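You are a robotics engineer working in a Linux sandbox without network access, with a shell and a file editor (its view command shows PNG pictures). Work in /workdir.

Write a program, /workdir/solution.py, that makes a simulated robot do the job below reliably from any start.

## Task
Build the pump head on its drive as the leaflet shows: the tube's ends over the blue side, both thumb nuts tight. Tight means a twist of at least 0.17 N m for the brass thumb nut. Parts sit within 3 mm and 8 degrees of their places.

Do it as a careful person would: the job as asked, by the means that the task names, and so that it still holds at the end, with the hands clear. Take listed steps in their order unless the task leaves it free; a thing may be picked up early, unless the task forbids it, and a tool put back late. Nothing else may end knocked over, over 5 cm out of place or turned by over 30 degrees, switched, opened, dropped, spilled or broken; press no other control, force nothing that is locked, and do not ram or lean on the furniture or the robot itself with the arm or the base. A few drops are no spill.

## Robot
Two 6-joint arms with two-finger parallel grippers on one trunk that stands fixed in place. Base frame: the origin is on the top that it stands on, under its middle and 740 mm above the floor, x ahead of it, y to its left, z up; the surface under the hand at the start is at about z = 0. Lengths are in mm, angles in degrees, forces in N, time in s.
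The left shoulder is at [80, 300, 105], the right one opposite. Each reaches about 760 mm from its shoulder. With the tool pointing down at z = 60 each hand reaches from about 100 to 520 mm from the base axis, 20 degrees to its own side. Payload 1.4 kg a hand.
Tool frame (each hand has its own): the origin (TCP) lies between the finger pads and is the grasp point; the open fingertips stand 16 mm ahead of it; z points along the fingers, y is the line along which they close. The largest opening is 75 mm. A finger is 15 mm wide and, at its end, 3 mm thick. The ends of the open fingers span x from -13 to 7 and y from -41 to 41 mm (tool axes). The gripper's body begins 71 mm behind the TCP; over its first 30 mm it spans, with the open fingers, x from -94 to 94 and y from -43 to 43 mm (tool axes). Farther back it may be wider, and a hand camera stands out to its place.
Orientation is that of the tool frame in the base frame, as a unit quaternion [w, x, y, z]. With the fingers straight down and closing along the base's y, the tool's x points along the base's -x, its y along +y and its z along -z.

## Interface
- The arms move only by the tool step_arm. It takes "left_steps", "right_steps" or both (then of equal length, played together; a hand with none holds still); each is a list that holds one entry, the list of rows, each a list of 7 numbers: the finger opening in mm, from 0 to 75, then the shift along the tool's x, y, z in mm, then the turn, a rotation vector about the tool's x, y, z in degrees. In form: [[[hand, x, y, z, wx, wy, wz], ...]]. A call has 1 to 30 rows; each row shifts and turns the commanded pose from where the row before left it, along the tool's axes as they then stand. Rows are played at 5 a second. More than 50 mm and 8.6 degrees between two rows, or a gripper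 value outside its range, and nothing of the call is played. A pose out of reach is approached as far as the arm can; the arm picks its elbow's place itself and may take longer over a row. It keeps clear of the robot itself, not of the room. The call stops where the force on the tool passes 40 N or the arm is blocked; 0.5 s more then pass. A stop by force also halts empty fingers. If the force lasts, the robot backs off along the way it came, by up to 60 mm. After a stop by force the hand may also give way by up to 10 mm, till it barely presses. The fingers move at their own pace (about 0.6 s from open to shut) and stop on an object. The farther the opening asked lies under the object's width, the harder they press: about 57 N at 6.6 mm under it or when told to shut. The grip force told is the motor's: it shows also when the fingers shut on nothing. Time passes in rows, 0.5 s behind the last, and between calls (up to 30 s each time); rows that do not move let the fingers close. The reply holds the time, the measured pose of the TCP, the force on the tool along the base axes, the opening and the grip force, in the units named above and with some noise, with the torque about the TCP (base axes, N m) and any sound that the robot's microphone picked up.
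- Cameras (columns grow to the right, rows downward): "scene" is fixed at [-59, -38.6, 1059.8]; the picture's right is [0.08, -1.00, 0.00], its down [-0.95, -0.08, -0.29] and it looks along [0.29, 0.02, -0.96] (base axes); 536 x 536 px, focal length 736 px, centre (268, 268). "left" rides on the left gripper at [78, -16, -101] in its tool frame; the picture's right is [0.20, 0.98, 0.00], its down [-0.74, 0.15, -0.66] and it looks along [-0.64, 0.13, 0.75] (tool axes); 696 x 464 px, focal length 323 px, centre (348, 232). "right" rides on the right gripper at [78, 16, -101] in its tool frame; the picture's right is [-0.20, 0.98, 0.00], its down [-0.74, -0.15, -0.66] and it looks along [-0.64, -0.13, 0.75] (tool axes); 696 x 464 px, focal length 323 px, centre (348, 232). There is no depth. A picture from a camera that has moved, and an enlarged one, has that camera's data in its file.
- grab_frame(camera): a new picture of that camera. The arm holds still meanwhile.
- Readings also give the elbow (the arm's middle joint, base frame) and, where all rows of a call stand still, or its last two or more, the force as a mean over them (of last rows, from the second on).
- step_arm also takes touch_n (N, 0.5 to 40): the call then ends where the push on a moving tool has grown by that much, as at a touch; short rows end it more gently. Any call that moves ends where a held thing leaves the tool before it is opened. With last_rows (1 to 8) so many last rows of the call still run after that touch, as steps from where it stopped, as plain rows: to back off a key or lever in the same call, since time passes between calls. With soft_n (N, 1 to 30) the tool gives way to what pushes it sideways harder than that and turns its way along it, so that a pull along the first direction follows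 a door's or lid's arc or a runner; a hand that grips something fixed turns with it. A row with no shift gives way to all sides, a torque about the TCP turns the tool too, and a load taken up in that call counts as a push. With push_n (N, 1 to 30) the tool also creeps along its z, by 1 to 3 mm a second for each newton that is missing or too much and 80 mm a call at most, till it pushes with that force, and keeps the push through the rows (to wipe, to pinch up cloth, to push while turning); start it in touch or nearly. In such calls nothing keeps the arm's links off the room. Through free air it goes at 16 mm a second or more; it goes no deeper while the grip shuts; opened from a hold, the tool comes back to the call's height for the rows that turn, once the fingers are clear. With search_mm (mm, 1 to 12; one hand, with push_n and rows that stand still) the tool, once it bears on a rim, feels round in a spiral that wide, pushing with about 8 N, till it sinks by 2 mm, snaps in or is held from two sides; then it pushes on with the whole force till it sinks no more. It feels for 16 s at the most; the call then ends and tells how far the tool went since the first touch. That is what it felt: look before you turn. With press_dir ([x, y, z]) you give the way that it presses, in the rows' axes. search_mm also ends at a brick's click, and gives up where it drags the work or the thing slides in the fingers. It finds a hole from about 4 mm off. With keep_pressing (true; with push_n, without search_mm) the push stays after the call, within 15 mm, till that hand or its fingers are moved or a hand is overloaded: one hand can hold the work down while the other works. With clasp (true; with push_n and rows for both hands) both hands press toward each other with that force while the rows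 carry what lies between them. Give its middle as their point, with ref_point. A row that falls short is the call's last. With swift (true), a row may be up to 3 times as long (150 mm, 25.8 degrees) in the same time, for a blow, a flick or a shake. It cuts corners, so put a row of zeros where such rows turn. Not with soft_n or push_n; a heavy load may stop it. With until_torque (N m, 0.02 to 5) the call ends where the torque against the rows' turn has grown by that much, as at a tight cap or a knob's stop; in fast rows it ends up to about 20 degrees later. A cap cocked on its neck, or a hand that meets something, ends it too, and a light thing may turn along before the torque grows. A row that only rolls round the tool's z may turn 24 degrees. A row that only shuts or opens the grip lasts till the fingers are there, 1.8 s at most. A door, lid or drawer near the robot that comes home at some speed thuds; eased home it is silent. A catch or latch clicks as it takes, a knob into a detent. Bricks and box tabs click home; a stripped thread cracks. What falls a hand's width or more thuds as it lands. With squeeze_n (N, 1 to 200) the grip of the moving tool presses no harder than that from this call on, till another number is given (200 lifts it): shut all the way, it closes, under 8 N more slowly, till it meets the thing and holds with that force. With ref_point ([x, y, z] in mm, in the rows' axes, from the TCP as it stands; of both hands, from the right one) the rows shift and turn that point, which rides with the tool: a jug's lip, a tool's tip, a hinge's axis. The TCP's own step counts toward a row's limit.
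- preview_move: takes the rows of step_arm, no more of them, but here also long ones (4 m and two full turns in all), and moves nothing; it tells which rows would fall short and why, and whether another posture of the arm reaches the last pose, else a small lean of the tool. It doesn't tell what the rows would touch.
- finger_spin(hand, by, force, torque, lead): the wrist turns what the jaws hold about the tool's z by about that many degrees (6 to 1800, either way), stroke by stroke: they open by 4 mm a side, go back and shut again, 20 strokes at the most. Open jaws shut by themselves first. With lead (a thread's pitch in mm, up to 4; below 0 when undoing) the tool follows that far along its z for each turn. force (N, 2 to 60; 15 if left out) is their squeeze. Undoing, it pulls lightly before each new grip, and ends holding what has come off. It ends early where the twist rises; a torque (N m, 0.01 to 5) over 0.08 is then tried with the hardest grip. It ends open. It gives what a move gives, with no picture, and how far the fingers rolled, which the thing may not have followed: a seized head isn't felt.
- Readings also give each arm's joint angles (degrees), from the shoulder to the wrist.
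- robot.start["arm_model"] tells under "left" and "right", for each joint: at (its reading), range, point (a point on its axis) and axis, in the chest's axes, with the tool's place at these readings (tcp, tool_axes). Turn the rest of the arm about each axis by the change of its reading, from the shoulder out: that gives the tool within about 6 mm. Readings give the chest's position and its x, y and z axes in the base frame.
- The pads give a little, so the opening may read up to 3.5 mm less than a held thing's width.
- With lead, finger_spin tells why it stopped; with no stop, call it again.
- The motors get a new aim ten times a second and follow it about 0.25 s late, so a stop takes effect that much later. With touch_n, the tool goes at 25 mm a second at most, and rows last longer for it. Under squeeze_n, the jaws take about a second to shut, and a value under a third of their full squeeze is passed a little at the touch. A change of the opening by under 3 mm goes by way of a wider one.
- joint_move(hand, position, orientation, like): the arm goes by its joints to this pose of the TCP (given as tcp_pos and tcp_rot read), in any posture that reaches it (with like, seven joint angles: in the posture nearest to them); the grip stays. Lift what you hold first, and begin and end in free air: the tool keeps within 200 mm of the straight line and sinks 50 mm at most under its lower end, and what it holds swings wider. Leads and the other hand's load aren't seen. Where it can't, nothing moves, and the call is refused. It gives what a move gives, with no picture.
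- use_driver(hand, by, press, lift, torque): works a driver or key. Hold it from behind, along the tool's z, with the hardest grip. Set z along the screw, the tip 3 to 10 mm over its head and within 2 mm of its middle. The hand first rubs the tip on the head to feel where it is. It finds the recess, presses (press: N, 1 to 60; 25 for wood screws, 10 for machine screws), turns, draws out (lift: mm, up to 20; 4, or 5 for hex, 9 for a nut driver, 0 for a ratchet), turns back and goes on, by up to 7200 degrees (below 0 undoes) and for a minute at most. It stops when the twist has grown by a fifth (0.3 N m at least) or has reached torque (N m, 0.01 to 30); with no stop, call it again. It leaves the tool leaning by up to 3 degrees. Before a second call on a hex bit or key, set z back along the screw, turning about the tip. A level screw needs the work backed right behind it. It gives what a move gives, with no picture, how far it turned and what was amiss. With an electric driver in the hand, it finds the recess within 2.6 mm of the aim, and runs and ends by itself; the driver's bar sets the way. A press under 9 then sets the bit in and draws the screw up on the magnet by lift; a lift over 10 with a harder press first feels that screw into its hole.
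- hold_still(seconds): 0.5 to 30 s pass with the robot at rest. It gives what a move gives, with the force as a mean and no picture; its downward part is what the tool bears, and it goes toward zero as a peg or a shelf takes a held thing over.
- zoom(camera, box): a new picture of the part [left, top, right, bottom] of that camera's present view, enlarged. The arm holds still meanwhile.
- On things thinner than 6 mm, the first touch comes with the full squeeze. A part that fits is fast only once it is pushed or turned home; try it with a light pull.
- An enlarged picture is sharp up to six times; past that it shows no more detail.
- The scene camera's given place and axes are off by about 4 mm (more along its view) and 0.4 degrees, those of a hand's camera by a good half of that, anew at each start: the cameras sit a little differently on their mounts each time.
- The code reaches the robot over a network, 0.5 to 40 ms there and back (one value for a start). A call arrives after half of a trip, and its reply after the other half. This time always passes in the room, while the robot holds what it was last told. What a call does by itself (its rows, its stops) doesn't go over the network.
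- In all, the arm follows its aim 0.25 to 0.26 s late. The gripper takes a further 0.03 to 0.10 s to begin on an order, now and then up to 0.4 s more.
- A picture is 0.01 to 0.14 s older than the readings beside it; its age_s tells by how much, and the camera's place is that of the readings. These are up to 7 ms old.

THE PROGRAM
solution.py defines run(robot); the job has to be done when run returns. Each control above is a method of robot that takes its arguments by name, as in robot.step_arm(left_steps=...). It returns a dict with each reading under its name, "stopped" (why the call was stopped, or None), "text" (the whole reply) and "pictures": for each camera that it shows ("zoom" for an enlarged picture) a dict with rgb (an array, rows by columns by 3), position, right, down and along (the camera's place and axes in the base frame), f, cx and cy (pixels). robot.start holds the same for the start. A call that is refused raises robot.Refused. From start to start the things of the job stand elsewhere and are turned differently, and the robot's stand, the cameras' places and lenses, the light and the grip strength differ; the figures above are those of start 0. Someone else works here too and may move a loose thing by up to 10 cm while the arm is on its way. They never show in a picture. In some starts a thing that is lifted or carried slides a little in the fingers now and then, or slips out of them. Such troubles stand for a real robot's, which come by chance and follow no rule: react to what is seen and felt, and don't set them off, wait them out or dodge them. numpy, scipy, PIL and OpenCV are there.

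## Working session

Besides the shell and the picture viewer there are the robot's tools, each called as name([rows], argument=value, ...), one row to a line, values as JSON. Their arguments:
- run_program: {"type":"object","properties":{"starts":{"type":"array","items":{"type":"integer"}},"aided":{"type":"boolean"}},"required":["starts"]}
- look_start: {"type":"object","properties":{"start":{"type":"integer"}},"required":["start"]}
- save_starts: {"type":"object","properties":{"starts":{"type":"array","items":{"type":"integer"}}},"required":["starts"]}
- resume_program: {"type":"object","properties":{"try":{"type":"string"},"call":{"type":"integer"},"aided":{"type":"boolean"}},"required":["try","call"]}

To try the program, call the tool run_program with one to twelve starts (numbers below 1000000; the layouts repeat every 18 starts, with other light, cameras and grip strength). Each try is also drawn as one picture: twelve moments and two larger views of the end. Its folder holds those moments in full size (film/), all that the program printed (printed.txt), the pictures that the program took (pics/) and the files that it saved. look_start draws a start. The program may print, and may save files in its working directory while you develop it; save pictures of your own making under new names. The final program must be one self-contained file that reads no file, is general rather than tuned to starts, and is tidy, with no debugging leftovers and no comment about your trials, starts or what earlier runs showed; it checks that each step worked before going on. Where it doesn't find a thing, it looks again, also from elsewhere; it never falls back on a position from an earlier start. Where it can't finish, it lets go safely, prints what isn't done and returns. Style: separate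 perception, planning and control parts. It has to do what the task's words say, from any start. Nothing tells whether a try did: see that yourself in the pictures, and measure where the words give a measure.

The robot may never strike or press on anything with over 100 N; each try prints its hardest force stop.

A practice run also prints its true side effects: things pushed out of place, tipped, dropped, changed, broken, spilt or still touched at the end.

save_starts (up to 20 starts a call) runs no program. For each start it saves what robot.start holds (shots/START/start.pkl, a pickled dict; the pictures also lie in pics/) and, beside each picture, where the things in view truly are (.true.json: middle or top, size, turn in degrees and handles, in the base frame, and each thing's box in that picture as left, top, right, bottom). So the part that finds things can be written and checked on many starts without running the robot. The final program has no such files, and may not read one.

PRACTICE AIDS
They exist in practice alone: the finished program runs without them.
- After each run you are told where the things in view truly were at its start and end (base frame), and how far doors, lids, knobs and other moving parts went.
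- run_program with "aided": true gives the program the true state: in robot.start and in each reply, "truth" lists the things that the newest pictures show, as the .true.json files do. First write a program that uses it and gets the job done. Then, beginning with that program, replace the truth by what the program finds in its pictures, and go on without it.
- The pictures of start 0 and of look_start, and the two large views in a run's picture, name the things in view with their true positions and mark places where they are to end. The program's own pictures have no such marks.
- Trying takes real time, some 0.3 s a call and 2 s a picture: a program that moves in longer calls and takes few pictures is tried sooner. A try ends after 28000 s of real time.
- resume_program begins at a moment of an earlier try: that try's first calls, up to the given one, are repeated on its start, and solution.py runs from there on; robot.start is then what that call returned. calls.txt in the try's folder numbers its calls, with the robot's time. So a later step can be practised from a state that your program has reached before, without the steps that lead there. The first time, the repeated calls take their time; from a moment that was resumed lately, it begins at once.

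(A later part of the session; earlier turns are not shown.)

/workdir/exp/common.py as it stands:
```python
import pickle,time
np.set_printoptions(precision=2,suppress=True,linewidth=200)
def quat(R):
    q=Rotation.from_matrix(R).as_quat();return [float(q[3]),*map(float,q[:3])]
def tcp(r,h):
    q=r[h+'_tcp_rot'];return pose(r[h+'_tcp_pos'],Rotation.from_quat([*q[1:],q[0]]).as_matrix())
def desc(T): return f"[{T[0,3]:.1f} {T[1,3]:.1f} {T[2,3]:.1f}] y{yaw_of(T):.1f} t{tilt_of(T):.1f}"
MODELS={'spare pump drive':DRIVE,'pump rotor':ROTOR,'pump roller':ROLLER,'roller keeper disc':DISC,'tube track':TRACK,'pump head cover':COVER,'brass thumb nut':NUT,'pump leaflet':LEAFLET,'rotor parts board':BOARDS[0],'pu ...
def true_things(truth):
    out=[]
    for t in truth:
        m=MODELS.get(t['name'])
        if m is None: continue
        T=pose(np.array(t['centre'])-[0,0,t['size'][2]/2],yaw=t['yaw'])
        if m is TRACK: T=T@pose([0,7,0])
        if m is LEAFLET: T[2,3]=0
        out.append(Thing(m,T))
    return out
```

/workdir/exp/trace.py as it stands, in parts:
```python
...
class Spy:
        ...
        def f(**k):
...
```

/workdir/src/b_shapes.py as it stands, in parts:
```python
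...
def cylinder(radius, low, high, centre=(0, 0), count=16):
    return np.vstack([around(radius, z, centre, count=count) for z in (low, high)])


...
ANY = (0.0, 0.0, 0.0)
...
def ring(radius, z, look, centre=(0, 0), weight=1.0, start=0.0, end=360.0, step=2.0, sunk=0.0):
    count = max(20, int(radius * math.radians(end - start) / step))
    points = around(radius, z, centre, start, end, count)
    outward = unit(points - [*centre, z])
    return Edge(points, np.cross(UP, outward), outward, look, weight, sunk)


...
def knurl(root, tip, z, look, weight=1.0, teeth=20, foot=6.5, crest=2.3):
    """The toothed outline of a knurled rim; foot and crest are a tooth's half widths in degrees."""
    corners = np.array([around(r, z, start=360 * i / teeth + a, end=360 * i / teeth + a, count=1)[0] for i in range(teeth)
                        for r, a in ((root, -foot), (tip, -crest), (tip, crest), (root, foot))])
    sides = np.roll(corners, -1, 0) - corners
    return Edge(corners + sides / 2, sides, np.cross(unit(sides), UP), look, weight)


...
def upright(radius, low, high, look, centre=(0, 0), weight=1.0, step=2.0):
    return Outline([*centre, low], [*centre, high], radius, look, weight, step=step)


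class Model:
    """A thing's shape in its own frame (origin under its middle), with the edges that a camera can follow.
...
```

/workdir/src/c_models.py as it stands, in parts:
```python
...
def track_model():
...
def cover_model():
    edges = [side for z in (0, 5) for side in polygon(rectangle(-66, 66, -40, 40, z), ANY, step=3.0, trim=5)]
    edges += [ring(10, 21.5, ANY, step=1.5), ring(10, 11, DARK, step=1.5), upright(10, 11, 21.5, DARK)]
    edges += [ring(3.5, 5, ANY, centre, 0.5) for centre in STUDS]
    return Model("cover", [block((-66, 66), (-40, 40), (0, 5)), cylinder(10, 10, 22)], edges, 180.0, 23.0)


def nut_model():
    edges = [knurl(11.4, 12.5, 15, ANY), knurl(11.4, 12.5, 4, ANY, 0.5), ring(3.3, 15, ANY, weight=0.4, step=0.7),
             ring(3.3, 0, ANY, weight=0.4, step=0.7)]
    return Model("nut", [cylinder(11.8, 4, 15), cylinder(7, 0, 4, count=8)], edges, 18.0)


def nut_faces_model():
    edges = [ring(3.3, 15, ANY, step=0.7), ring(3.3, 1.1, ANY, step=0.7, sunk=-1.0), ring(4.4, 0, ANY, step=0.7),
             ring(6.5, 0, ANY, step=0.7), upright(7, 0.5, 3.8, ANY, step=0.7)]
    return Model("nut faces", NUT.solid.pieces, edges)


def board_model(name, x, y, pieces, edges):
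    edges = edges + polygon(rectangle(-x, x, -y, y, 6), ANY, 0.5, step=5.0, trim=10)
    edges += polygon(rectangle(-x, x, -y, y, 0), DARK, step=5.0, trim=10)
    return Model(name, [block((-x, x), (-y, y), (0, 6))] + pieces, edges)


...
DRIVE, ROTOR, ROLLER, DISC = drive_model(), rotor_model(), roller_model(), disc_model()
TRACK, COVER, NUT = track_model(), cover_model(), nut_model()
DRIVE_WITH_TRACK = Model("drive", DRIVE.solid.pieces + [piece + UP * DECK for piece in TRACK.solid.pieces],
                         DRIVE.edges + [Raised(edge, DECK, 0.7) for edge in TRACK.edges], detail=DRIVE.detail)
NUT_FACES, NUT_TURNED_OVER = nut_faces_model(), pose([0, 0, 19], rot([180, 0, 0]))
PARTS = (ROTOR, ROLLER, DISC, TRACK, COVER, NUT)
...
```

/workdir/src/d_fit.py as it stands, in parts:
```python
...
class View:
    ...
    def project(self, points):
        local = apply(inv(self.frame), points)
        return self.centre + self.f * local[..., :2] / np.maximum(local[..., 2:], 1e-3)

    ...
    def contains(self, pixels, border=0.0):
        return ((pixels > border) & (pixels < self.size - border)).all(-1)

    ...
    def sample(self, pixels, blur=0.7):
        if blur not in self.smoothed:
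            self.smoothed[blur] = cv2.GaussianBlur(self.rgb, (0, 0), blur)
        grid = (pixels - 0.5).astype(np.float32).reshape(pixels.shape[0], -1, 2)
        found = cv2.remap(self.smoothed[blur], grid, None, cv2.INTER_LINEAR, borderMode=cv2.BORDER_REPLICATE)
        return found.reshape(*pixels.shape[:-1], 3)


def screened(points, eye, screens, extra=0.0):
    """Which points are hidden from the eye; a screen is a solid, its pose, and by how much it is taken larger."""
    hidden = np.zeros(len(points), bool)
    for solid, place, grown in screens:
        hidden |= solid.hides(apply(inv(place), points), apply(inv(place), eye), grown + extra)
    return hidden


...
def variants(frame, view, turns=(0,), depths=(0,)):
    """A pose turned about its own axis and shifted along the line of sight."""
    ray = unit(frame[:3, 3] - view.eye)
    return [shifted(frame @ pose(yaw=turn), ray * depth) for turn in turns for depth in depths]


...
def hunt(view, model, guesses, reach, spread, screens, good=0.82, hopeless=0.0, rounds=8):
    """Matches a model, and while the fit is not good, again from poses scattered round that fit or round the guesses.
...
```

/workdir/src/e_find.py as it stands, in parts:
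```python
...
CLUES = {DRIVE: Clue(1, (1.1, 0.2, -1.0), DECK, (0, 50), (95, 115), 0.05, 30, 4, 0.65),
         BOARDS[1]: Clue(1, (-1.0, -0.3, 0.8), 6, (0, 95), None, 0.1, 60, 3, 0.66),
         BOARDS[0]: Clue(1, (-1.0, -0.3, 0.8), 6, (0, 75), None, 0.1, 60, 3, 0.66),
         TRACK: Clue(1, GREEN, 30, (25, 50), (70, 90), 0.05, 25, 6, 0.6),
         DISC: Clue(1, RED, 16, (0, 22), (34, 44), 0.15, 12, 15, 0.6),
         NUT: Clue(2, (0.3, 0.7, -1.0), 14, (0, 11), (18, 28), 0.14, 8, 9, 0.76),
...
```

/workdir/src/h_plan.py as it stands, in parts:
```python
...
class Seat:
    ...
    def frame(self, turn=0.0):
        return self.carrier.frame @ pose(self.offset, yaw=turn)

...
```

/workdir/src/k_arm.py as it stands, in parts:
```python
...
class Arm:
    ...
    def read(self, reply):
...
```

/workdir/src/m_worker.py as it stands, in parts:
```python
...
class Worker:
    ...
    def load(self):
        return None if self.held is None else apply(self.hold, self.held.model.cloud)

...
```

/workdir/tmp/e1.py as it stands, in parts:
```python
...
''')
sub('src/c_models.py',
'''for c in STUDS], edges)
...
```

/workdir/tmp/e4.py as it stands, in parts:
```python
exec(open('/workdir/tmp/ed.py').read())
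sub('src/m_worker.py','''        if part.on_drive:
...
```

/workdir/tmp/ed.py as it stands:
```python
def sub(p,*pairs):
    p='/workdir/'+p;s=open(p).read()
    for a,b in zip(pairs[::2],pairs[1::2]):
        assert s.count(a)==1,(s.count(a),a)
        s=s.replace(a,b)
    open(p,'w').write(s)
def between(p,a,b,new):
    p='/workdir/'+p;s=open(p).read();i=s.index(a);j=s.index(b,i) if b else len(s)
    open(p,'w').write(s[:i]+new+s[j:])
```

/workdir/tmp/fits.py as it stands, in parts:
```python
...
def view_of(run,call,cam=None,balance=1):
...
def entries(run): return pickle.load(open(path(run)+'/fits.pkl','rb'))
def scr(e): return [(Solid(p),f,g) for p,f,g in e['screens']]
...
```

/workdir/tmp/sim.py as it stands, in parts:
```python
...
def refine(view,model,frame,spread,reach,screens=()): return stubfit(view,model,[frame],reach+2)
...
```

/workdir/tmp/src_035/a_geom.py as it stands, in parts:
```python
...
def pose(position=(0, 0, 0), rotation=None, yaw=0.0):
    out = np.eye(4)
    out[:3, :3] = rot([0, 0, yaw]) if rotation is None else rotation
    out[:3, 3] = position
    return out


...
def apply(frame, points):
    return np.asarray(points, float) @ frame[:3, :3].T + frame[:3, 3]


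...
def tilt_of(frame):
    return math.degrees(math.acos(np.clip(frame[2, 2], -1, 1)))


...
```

View /workdir/tmp/a.png

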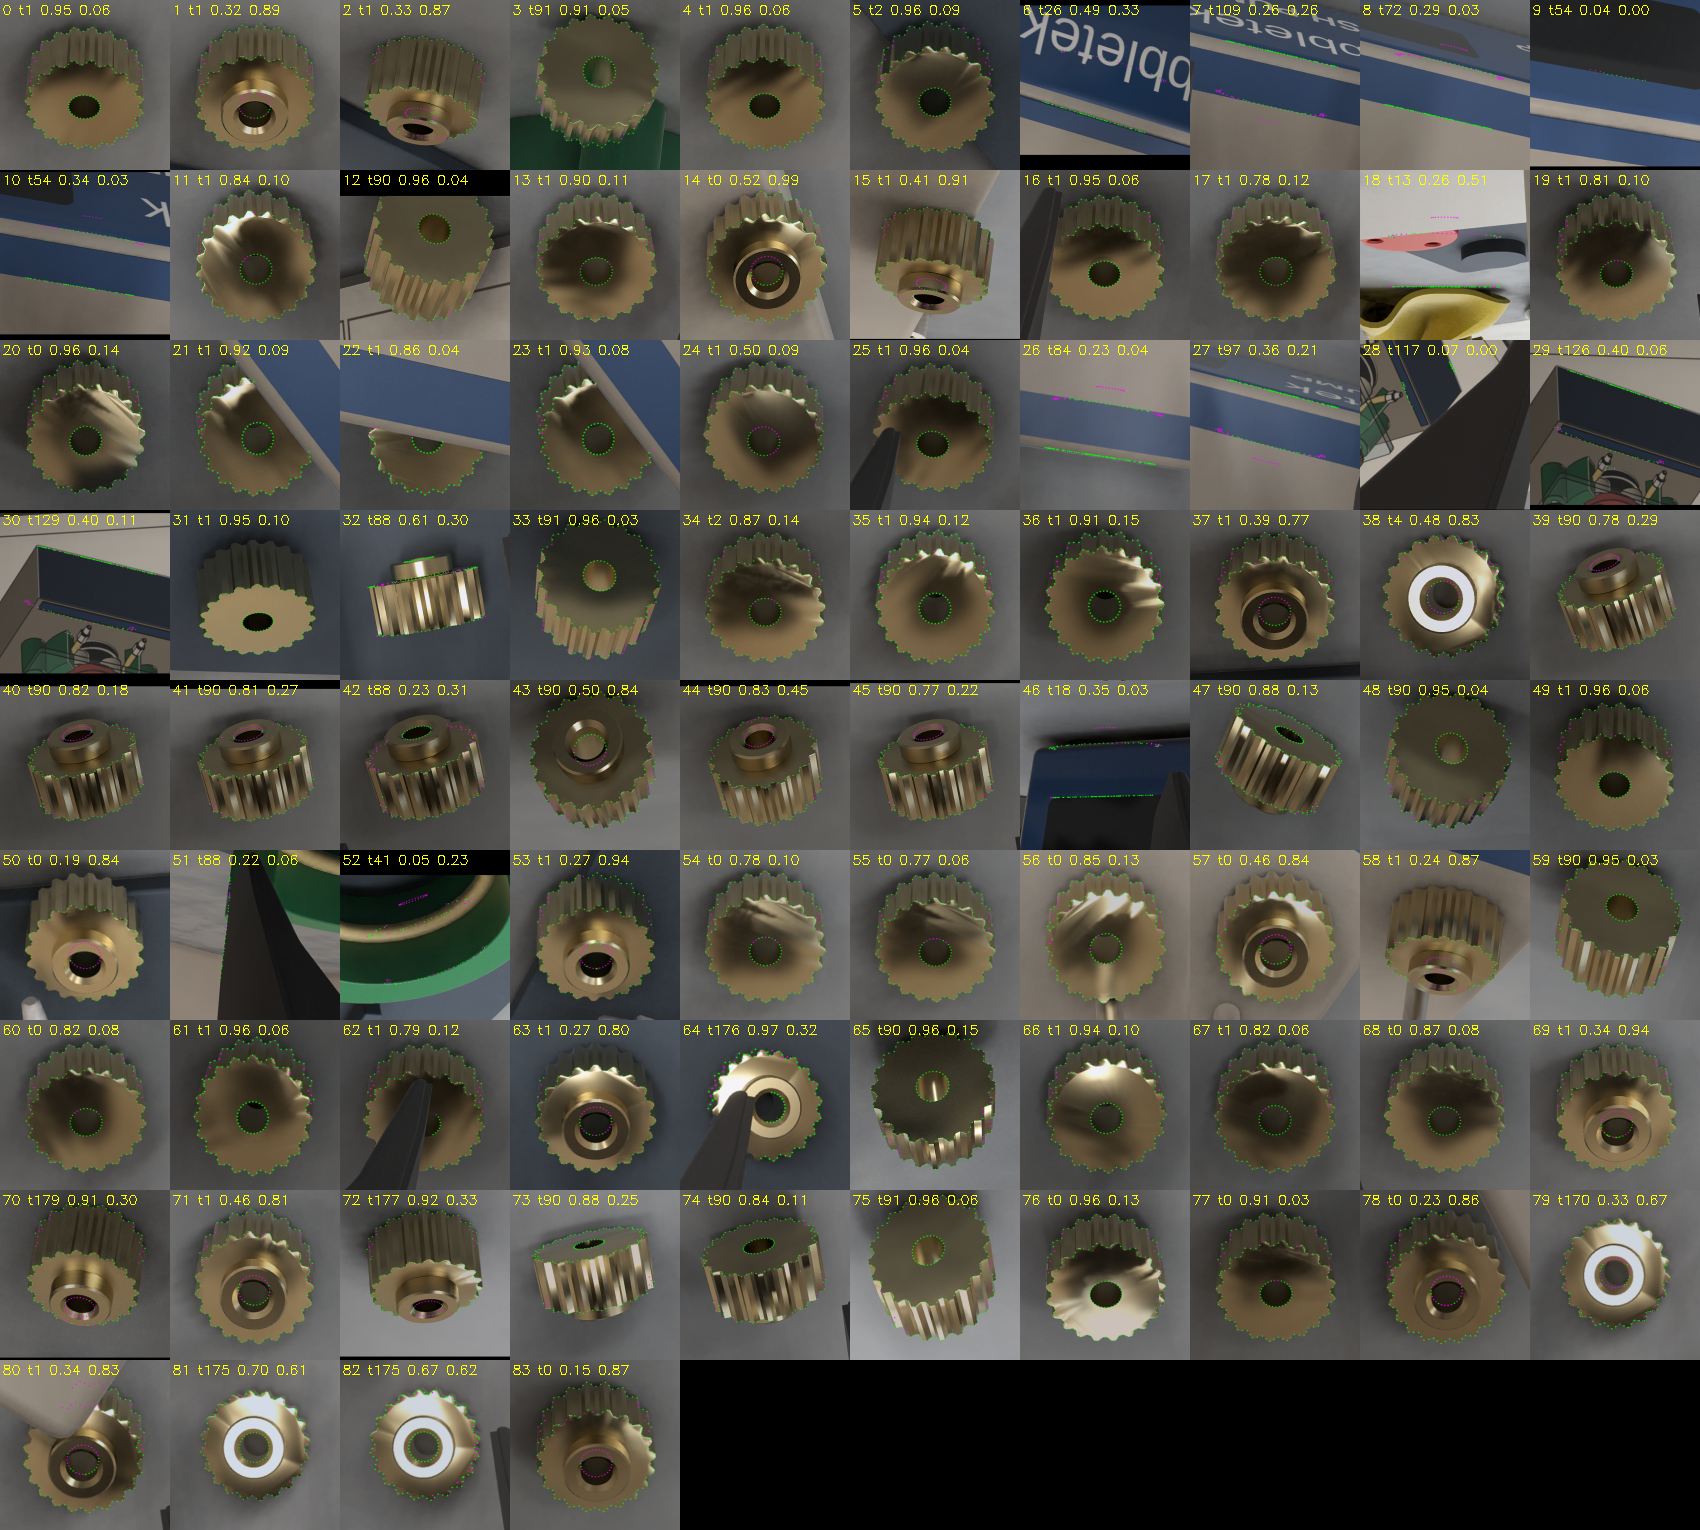

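```bash
cd /workdir; cat > tmp/e5.py <<'E'
exec(open('/workdir/tmp/ed.py').read())
between('src/c_models.py','def nut_model():','def board_model','''def nut_models():
    """The whole nut, and its two faces alone, which tell at which end the boss is."""
    pieces = [cylinder(11.8, 4, 15), cylinder(7, 0, 4, count=8)]
    knurls = [knurl(11.4, 12.5, 15, ANY), knurl(11.4, 12.5, 4, ANY, 0.5)]
    faces = [ring(3.3, 15, ANY, weight=0.4, step=0.7), ring(3.3, 1.1, ANY, weight=0.4, step=0.7, sunk=-1.0),
             ring(4.4, 0, ANY, weight=0.6, step=0.7), ring(6.5, 0, ANY, weight=0.6, step=0.7), upright(7, 0.5, 3.8, ANY, step=0.7)]
    return Model("nut", pieces, knurls + faces, 18.0), Model("nut faces", pieces, faces)


''')
sub('src/c_models.py','TRACK, COVER, NUT = track_model(), cover_model(), nut_model()','TRACK, COVER, (NUT, NUT_FACES) = track_model(), cover_model(), nut_models()',
'NUT_FACES, NUT_TURNED_OVER = nut_faces_model(), pose(','NUT_TURNED_OVER = pose(')
E
cp -r src tmp/src_036; python3 tmp/e5.py; cat > tmp/b5.py <<'E'
import sys;args=sys.argv[1:];sys.argv=sys.argv[:1]
exec(open('/workdir/tmp/fits.py').read())
BOSS={1,2,14,15,37,38,39,40,41,42,43,44,45,50,53,57,58,63,64,69,70,71,72,78,79,80,81,82,83};FALSE={6,7,8,9,10,18,26,27,28,29,30,46,51,52}
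def near(v,T,S):
    sp=[10,10,10,8,8,10];gs=variants(T,v,(-9,-4.5,0,4.5))
    fit=max(refine(v,NUT,g,sp,2.5,S) for g in gs)
    if fit.score<0.72:
        h=hunt(v,NUT,[f for g in gs for f in variants(g,v,depths=(-5,0,5))],4,sp,S,0.68);h.score+=0.08*(tilt_of(h.frame)>45);fit=max(fit,h)
    return fit
def brass(v,T,S):
    p=apply(T,NUT.cloud*[0.8,0.8,1]);px=v.project(p);ok=v.contains(px,2)&~screened(p,v.eye,S)
    return np.percentile(np.log(v.sample(px[ok][None])[0]+12)@CLUES[NUT].look,30) if ok.any() else -1
for i,(run,call) in enumerate(pickle.load(open('tmp/b4.pkl','rb'))):
    run=run if run.startswith('036') else '0'+run if run.startswith('36') else run
    es=[x for x in entries(run) if x['call']==call and x['model']=='nut'];e=es[2];v=view_of(run,call,e['cam'],e['balance']);S=scr(e)
    fits=[near(v,T,S) for T in (e['guess'],e['guess']@NUT_TURNED_OVER)]
    fits.sort(key=lambda f:f.frame[:3,2]@(v.eye-f.frame[:3,3]))
    fs=[refine(v,NUT_FACES,f.frame,[0.3]*6,0.5,S).score for f in fits]
    print(i,'FALSE' if i in FALSE else 'boss' if i in BOSS else 'flat',f"old {max(x['score'] for x in es):.2f} boss {fits[0].score:.2f} {fs[0]:.2f} t{tilt_of(fits[0].frame):.0f} flat {fits[1].score:.2f} {fs[1]:.2f} t{tilt_of(fits[1].frame):.0f} brass {brass(v,max(fits).frame,S):.2f}")
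E
export OMP_NUM_THREADS=1 OPENBLAS_NUM_THREADS=1; time python3 tmp/b5.py | sort -k2,2 -s > tmp/b5.txt; grep -v "^[0-9]* flat" tmp/b5.txt; grep "^[0-9]* flat" tmp/b5.txt | sort -k7,7 -r | head -8;  grep "^[0-9]* flat" tmp/b5.txt | sort -k14,14 | head -3
```

```text
6 FALSE old 0.76 boss 0.65 0.51 t28 flat 0.97 0.86 t154 brass -0.06
7 FALSE old 0.80 boss 0.62 0.20 t109 flat 0.70 0.47 t67 brass -0.26
8 FALSE old 0.78 boss 0.65 0.31 t72 flat 0.61 0.23 t104 brass -0.09
9 FALSE old 0.87 boss 0.61 0.09 t45 flat 0.92 0.00 t127 brass -1.00
10 FALSE old 0.83 boss 0.66 0.26 t54 flat 0.93 0.86 t126 brass -0.07
18 FALSE old 0.66 boss 0.73 0.54 t163 flat 0.67 0.59 t17 brass -0.02
26 FALSE old 0.75 boss 0.64 0.20 t93 flat 0.73 0.86 t84 brass -0.06
27 FALSE old 0.79 boss 0.76 0.51 t79 flat 0.63 0.22 t97 brass -0.26
28 FALSE old 0.88 boss 0.71 0.59 t114 flat 0.86 0.00 t62 brass -0.13
29 FALSE old 0.86 boss 0.74 0.63 t126 flat 0.90 0.86 t54 brass -0.01
30 FALSE old 0.85 boss 0.68 0.38 t129 flat 0.97 0.86 t51 brass -0.01
46 FALSE old 0.81 boss 0.67 0.57 t157 flat 0.66 0.44 t18 brass -0.34
51 FALSE old 0.76 boss 0.89 0.86 t91 flat 0.73 0.00 t87 brass 0.10
52 FALSE old 0.60 boss 0.57 0.51 t35 flat 0.51 0.36 t150 brass 0.16
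1 boss old 0.87 boss 0.88 0.89 t179 flat 0.87 0.34 t1 brass 0.33
2 boss old 0.74 boss 0.82 0.87 t179 flat 0.70 0.34 t1 brass 0.27
14 boss old 0.92 boss 0.96 0.98 t180 flat 0.92 0.52 t0 brass 0.33
15 boss old 0.77 boss 0.88 0.92 t179 flat 0.76 0.47 t1 brass 0.30
37 boss old 0.87 boss 0.82 0.76 t179 flat 0.87 0.39 t1 brass 0.29
38 boss old 0.85 boss 0.74 0.97 t176 flat 0.85 0.35 t4 brass 0.25
39 boss old 0.71 boss 0.83 0.80 t90 flat 0.65 0.29 t90 brass 0.24
40 boss old 0.69 boss 0.88 0.84 t91 flat 0.68 0.21 t90 brass 0.24
41 boss old 0.65 boss 0.78 0.81 t91 flat 0.67 0.33 t90 brass 0.24
42 boss old 0.64 boss 0.79 0.79 t90 flat 0.65 0.26 t90 brass 0.25
43 boss old 0.87 boss 0.82 0.82 t90 flat 0.87 0.51 t90 brass 0.26
44 boss old 0.75 boss 0.85 0.84 t90 flat 0.79 0.48 t90 brass 0.26
45 boss old 0.69 boss 0.82 0.78 t90 flat 0.65 0.25 t90 brass 0.24
50 boss old 0.89 boss 0.90 0.83 t180 flat 0.89 0.22 t0 brass 0.35
53 boss old 0.85 boss 0.88 0.95 t179 flat 0.85 0.28 t1 brass 0.33
57 boss old 0.88 boss 0.88 0.83 t180 flat 0.88 0.48 t0 brass 0.32
58 boss old 0.75 boss 0.92 0.89 t179 flat 0.75 0.23 t1 brass 0.31
63 boss old 0.89 boss 0.85 0.79 t179 flat 0.89 0.31 t1 brass 0.28
64 boss old 0.79 boss 0.87 0.93 t179 flat 0.89 0.39 t2 brass 0.31
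69 boss old 0.87 boss 0.88 0.92 t180 flat 0.87 0.36 t1 brass 0.30
70 boss old 0.76 boss 0.88 0.90 t179 flat 0.79 0.29 t1 brass 0.27
71 boss old 0.86 boss 0.84 0.79 t179 flat 0.86 0.43 t1 brass 0.30
72 boss old 0.77 boss 0.87 0.92 t177 flat 0.74 0.39 t3 brass 0.24
78 boss old 0.83 boss 0.85 0.84 t180 flat 0.83 0.26 t0 brass 0.34
79 boss old 0.69 boss 0.72 0.73 t177 flat 0.84 0.59 t9 brass 0.13
80 boss old 0.73 boss 0.74 0.83 t179 flat 0.73 0.35 t1 brass 0.26
81 boss old 0.83 boss 0.72 0.66 t176 flat 0.84 0.45 t4 brass 0.16
82 boss old 0.73 boss 0.69 0.88 t175 flat 0.81 0.27 t8 brass 0.23
83 boss old 0.81 boss 0.81 0.86 t180 flat 0.81 0.18 t0 brass 0.29
32 flat old 0.78 boss 0.79 0.73 t88 flat 0.57 0.24 t91 brass 0.27
73 flat old 0.91 boss 0.66 0.24 t90 flat 0.91 0.83 t90 brass 0.15
76 flat old 0.92 boss 0.59 0.14 t180 flat 0.92 0.91 t0 brass 0.22
65 flat old 0.91 boss 0.56 0.14 t90 flat 0.91 0.92 t90 brass 0.23
36 flat old 0.92 boss 0.54 0.14 t179 flat 0.92 0.89 t1 brass 0.31
34 flat old 0.92 boss 0.55 0.14 t179 flat 0.92 0.84 t2 brass 0.29
20 flat old 0.93 boss 0.56 0.14 t180 flat 0.93 0.92 t0 brass 0.23
17 flat old 0.90 boss 0.55 0.13 t179 flat 0.90 0.76 t1 brass 0.31
73 flat old 0.91 boss 0.66 0.24 t90 flat 0.91 0.83 t90 brass 0.15
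33 flat old 0.87 boss 0.50 0.04 t89 flat 0.87 0.92 t91 brass 0.17
47 flat old 0.89 boss 0.57 0.12 t90 flat 0.88 0.85 t90 brass 0.22
real	1m12.910s
user	1m12.646s
sys	0m0.135s
```

```bash
cd /workdir; wc -l src/*.py; cat mk.sh
```

```text
   145 src/a_geom.py
   170 src/b_shapes.py
   190 src/c_models.py
   252 src/d_fit.py
   184 src/e_find.py
    88 src/f_camera.py
   155 src/g_space.py
   278 src/h_plan.py
   169 src/k_arm.py
   448 src/m_worker.py
   237 src/z_job.py
  2316 total
#!/bin/bash
# usage: mk.sh [experiment files]  -> solution.py
cd /workdir
if [ $# -eq 0 ]; then cat src/*.py > solution.py; else cat src/*.py exp/common.py "$@" > solution.py; fi
python3 -c "import ast;ast.parse(open('solution.py').read())"
```

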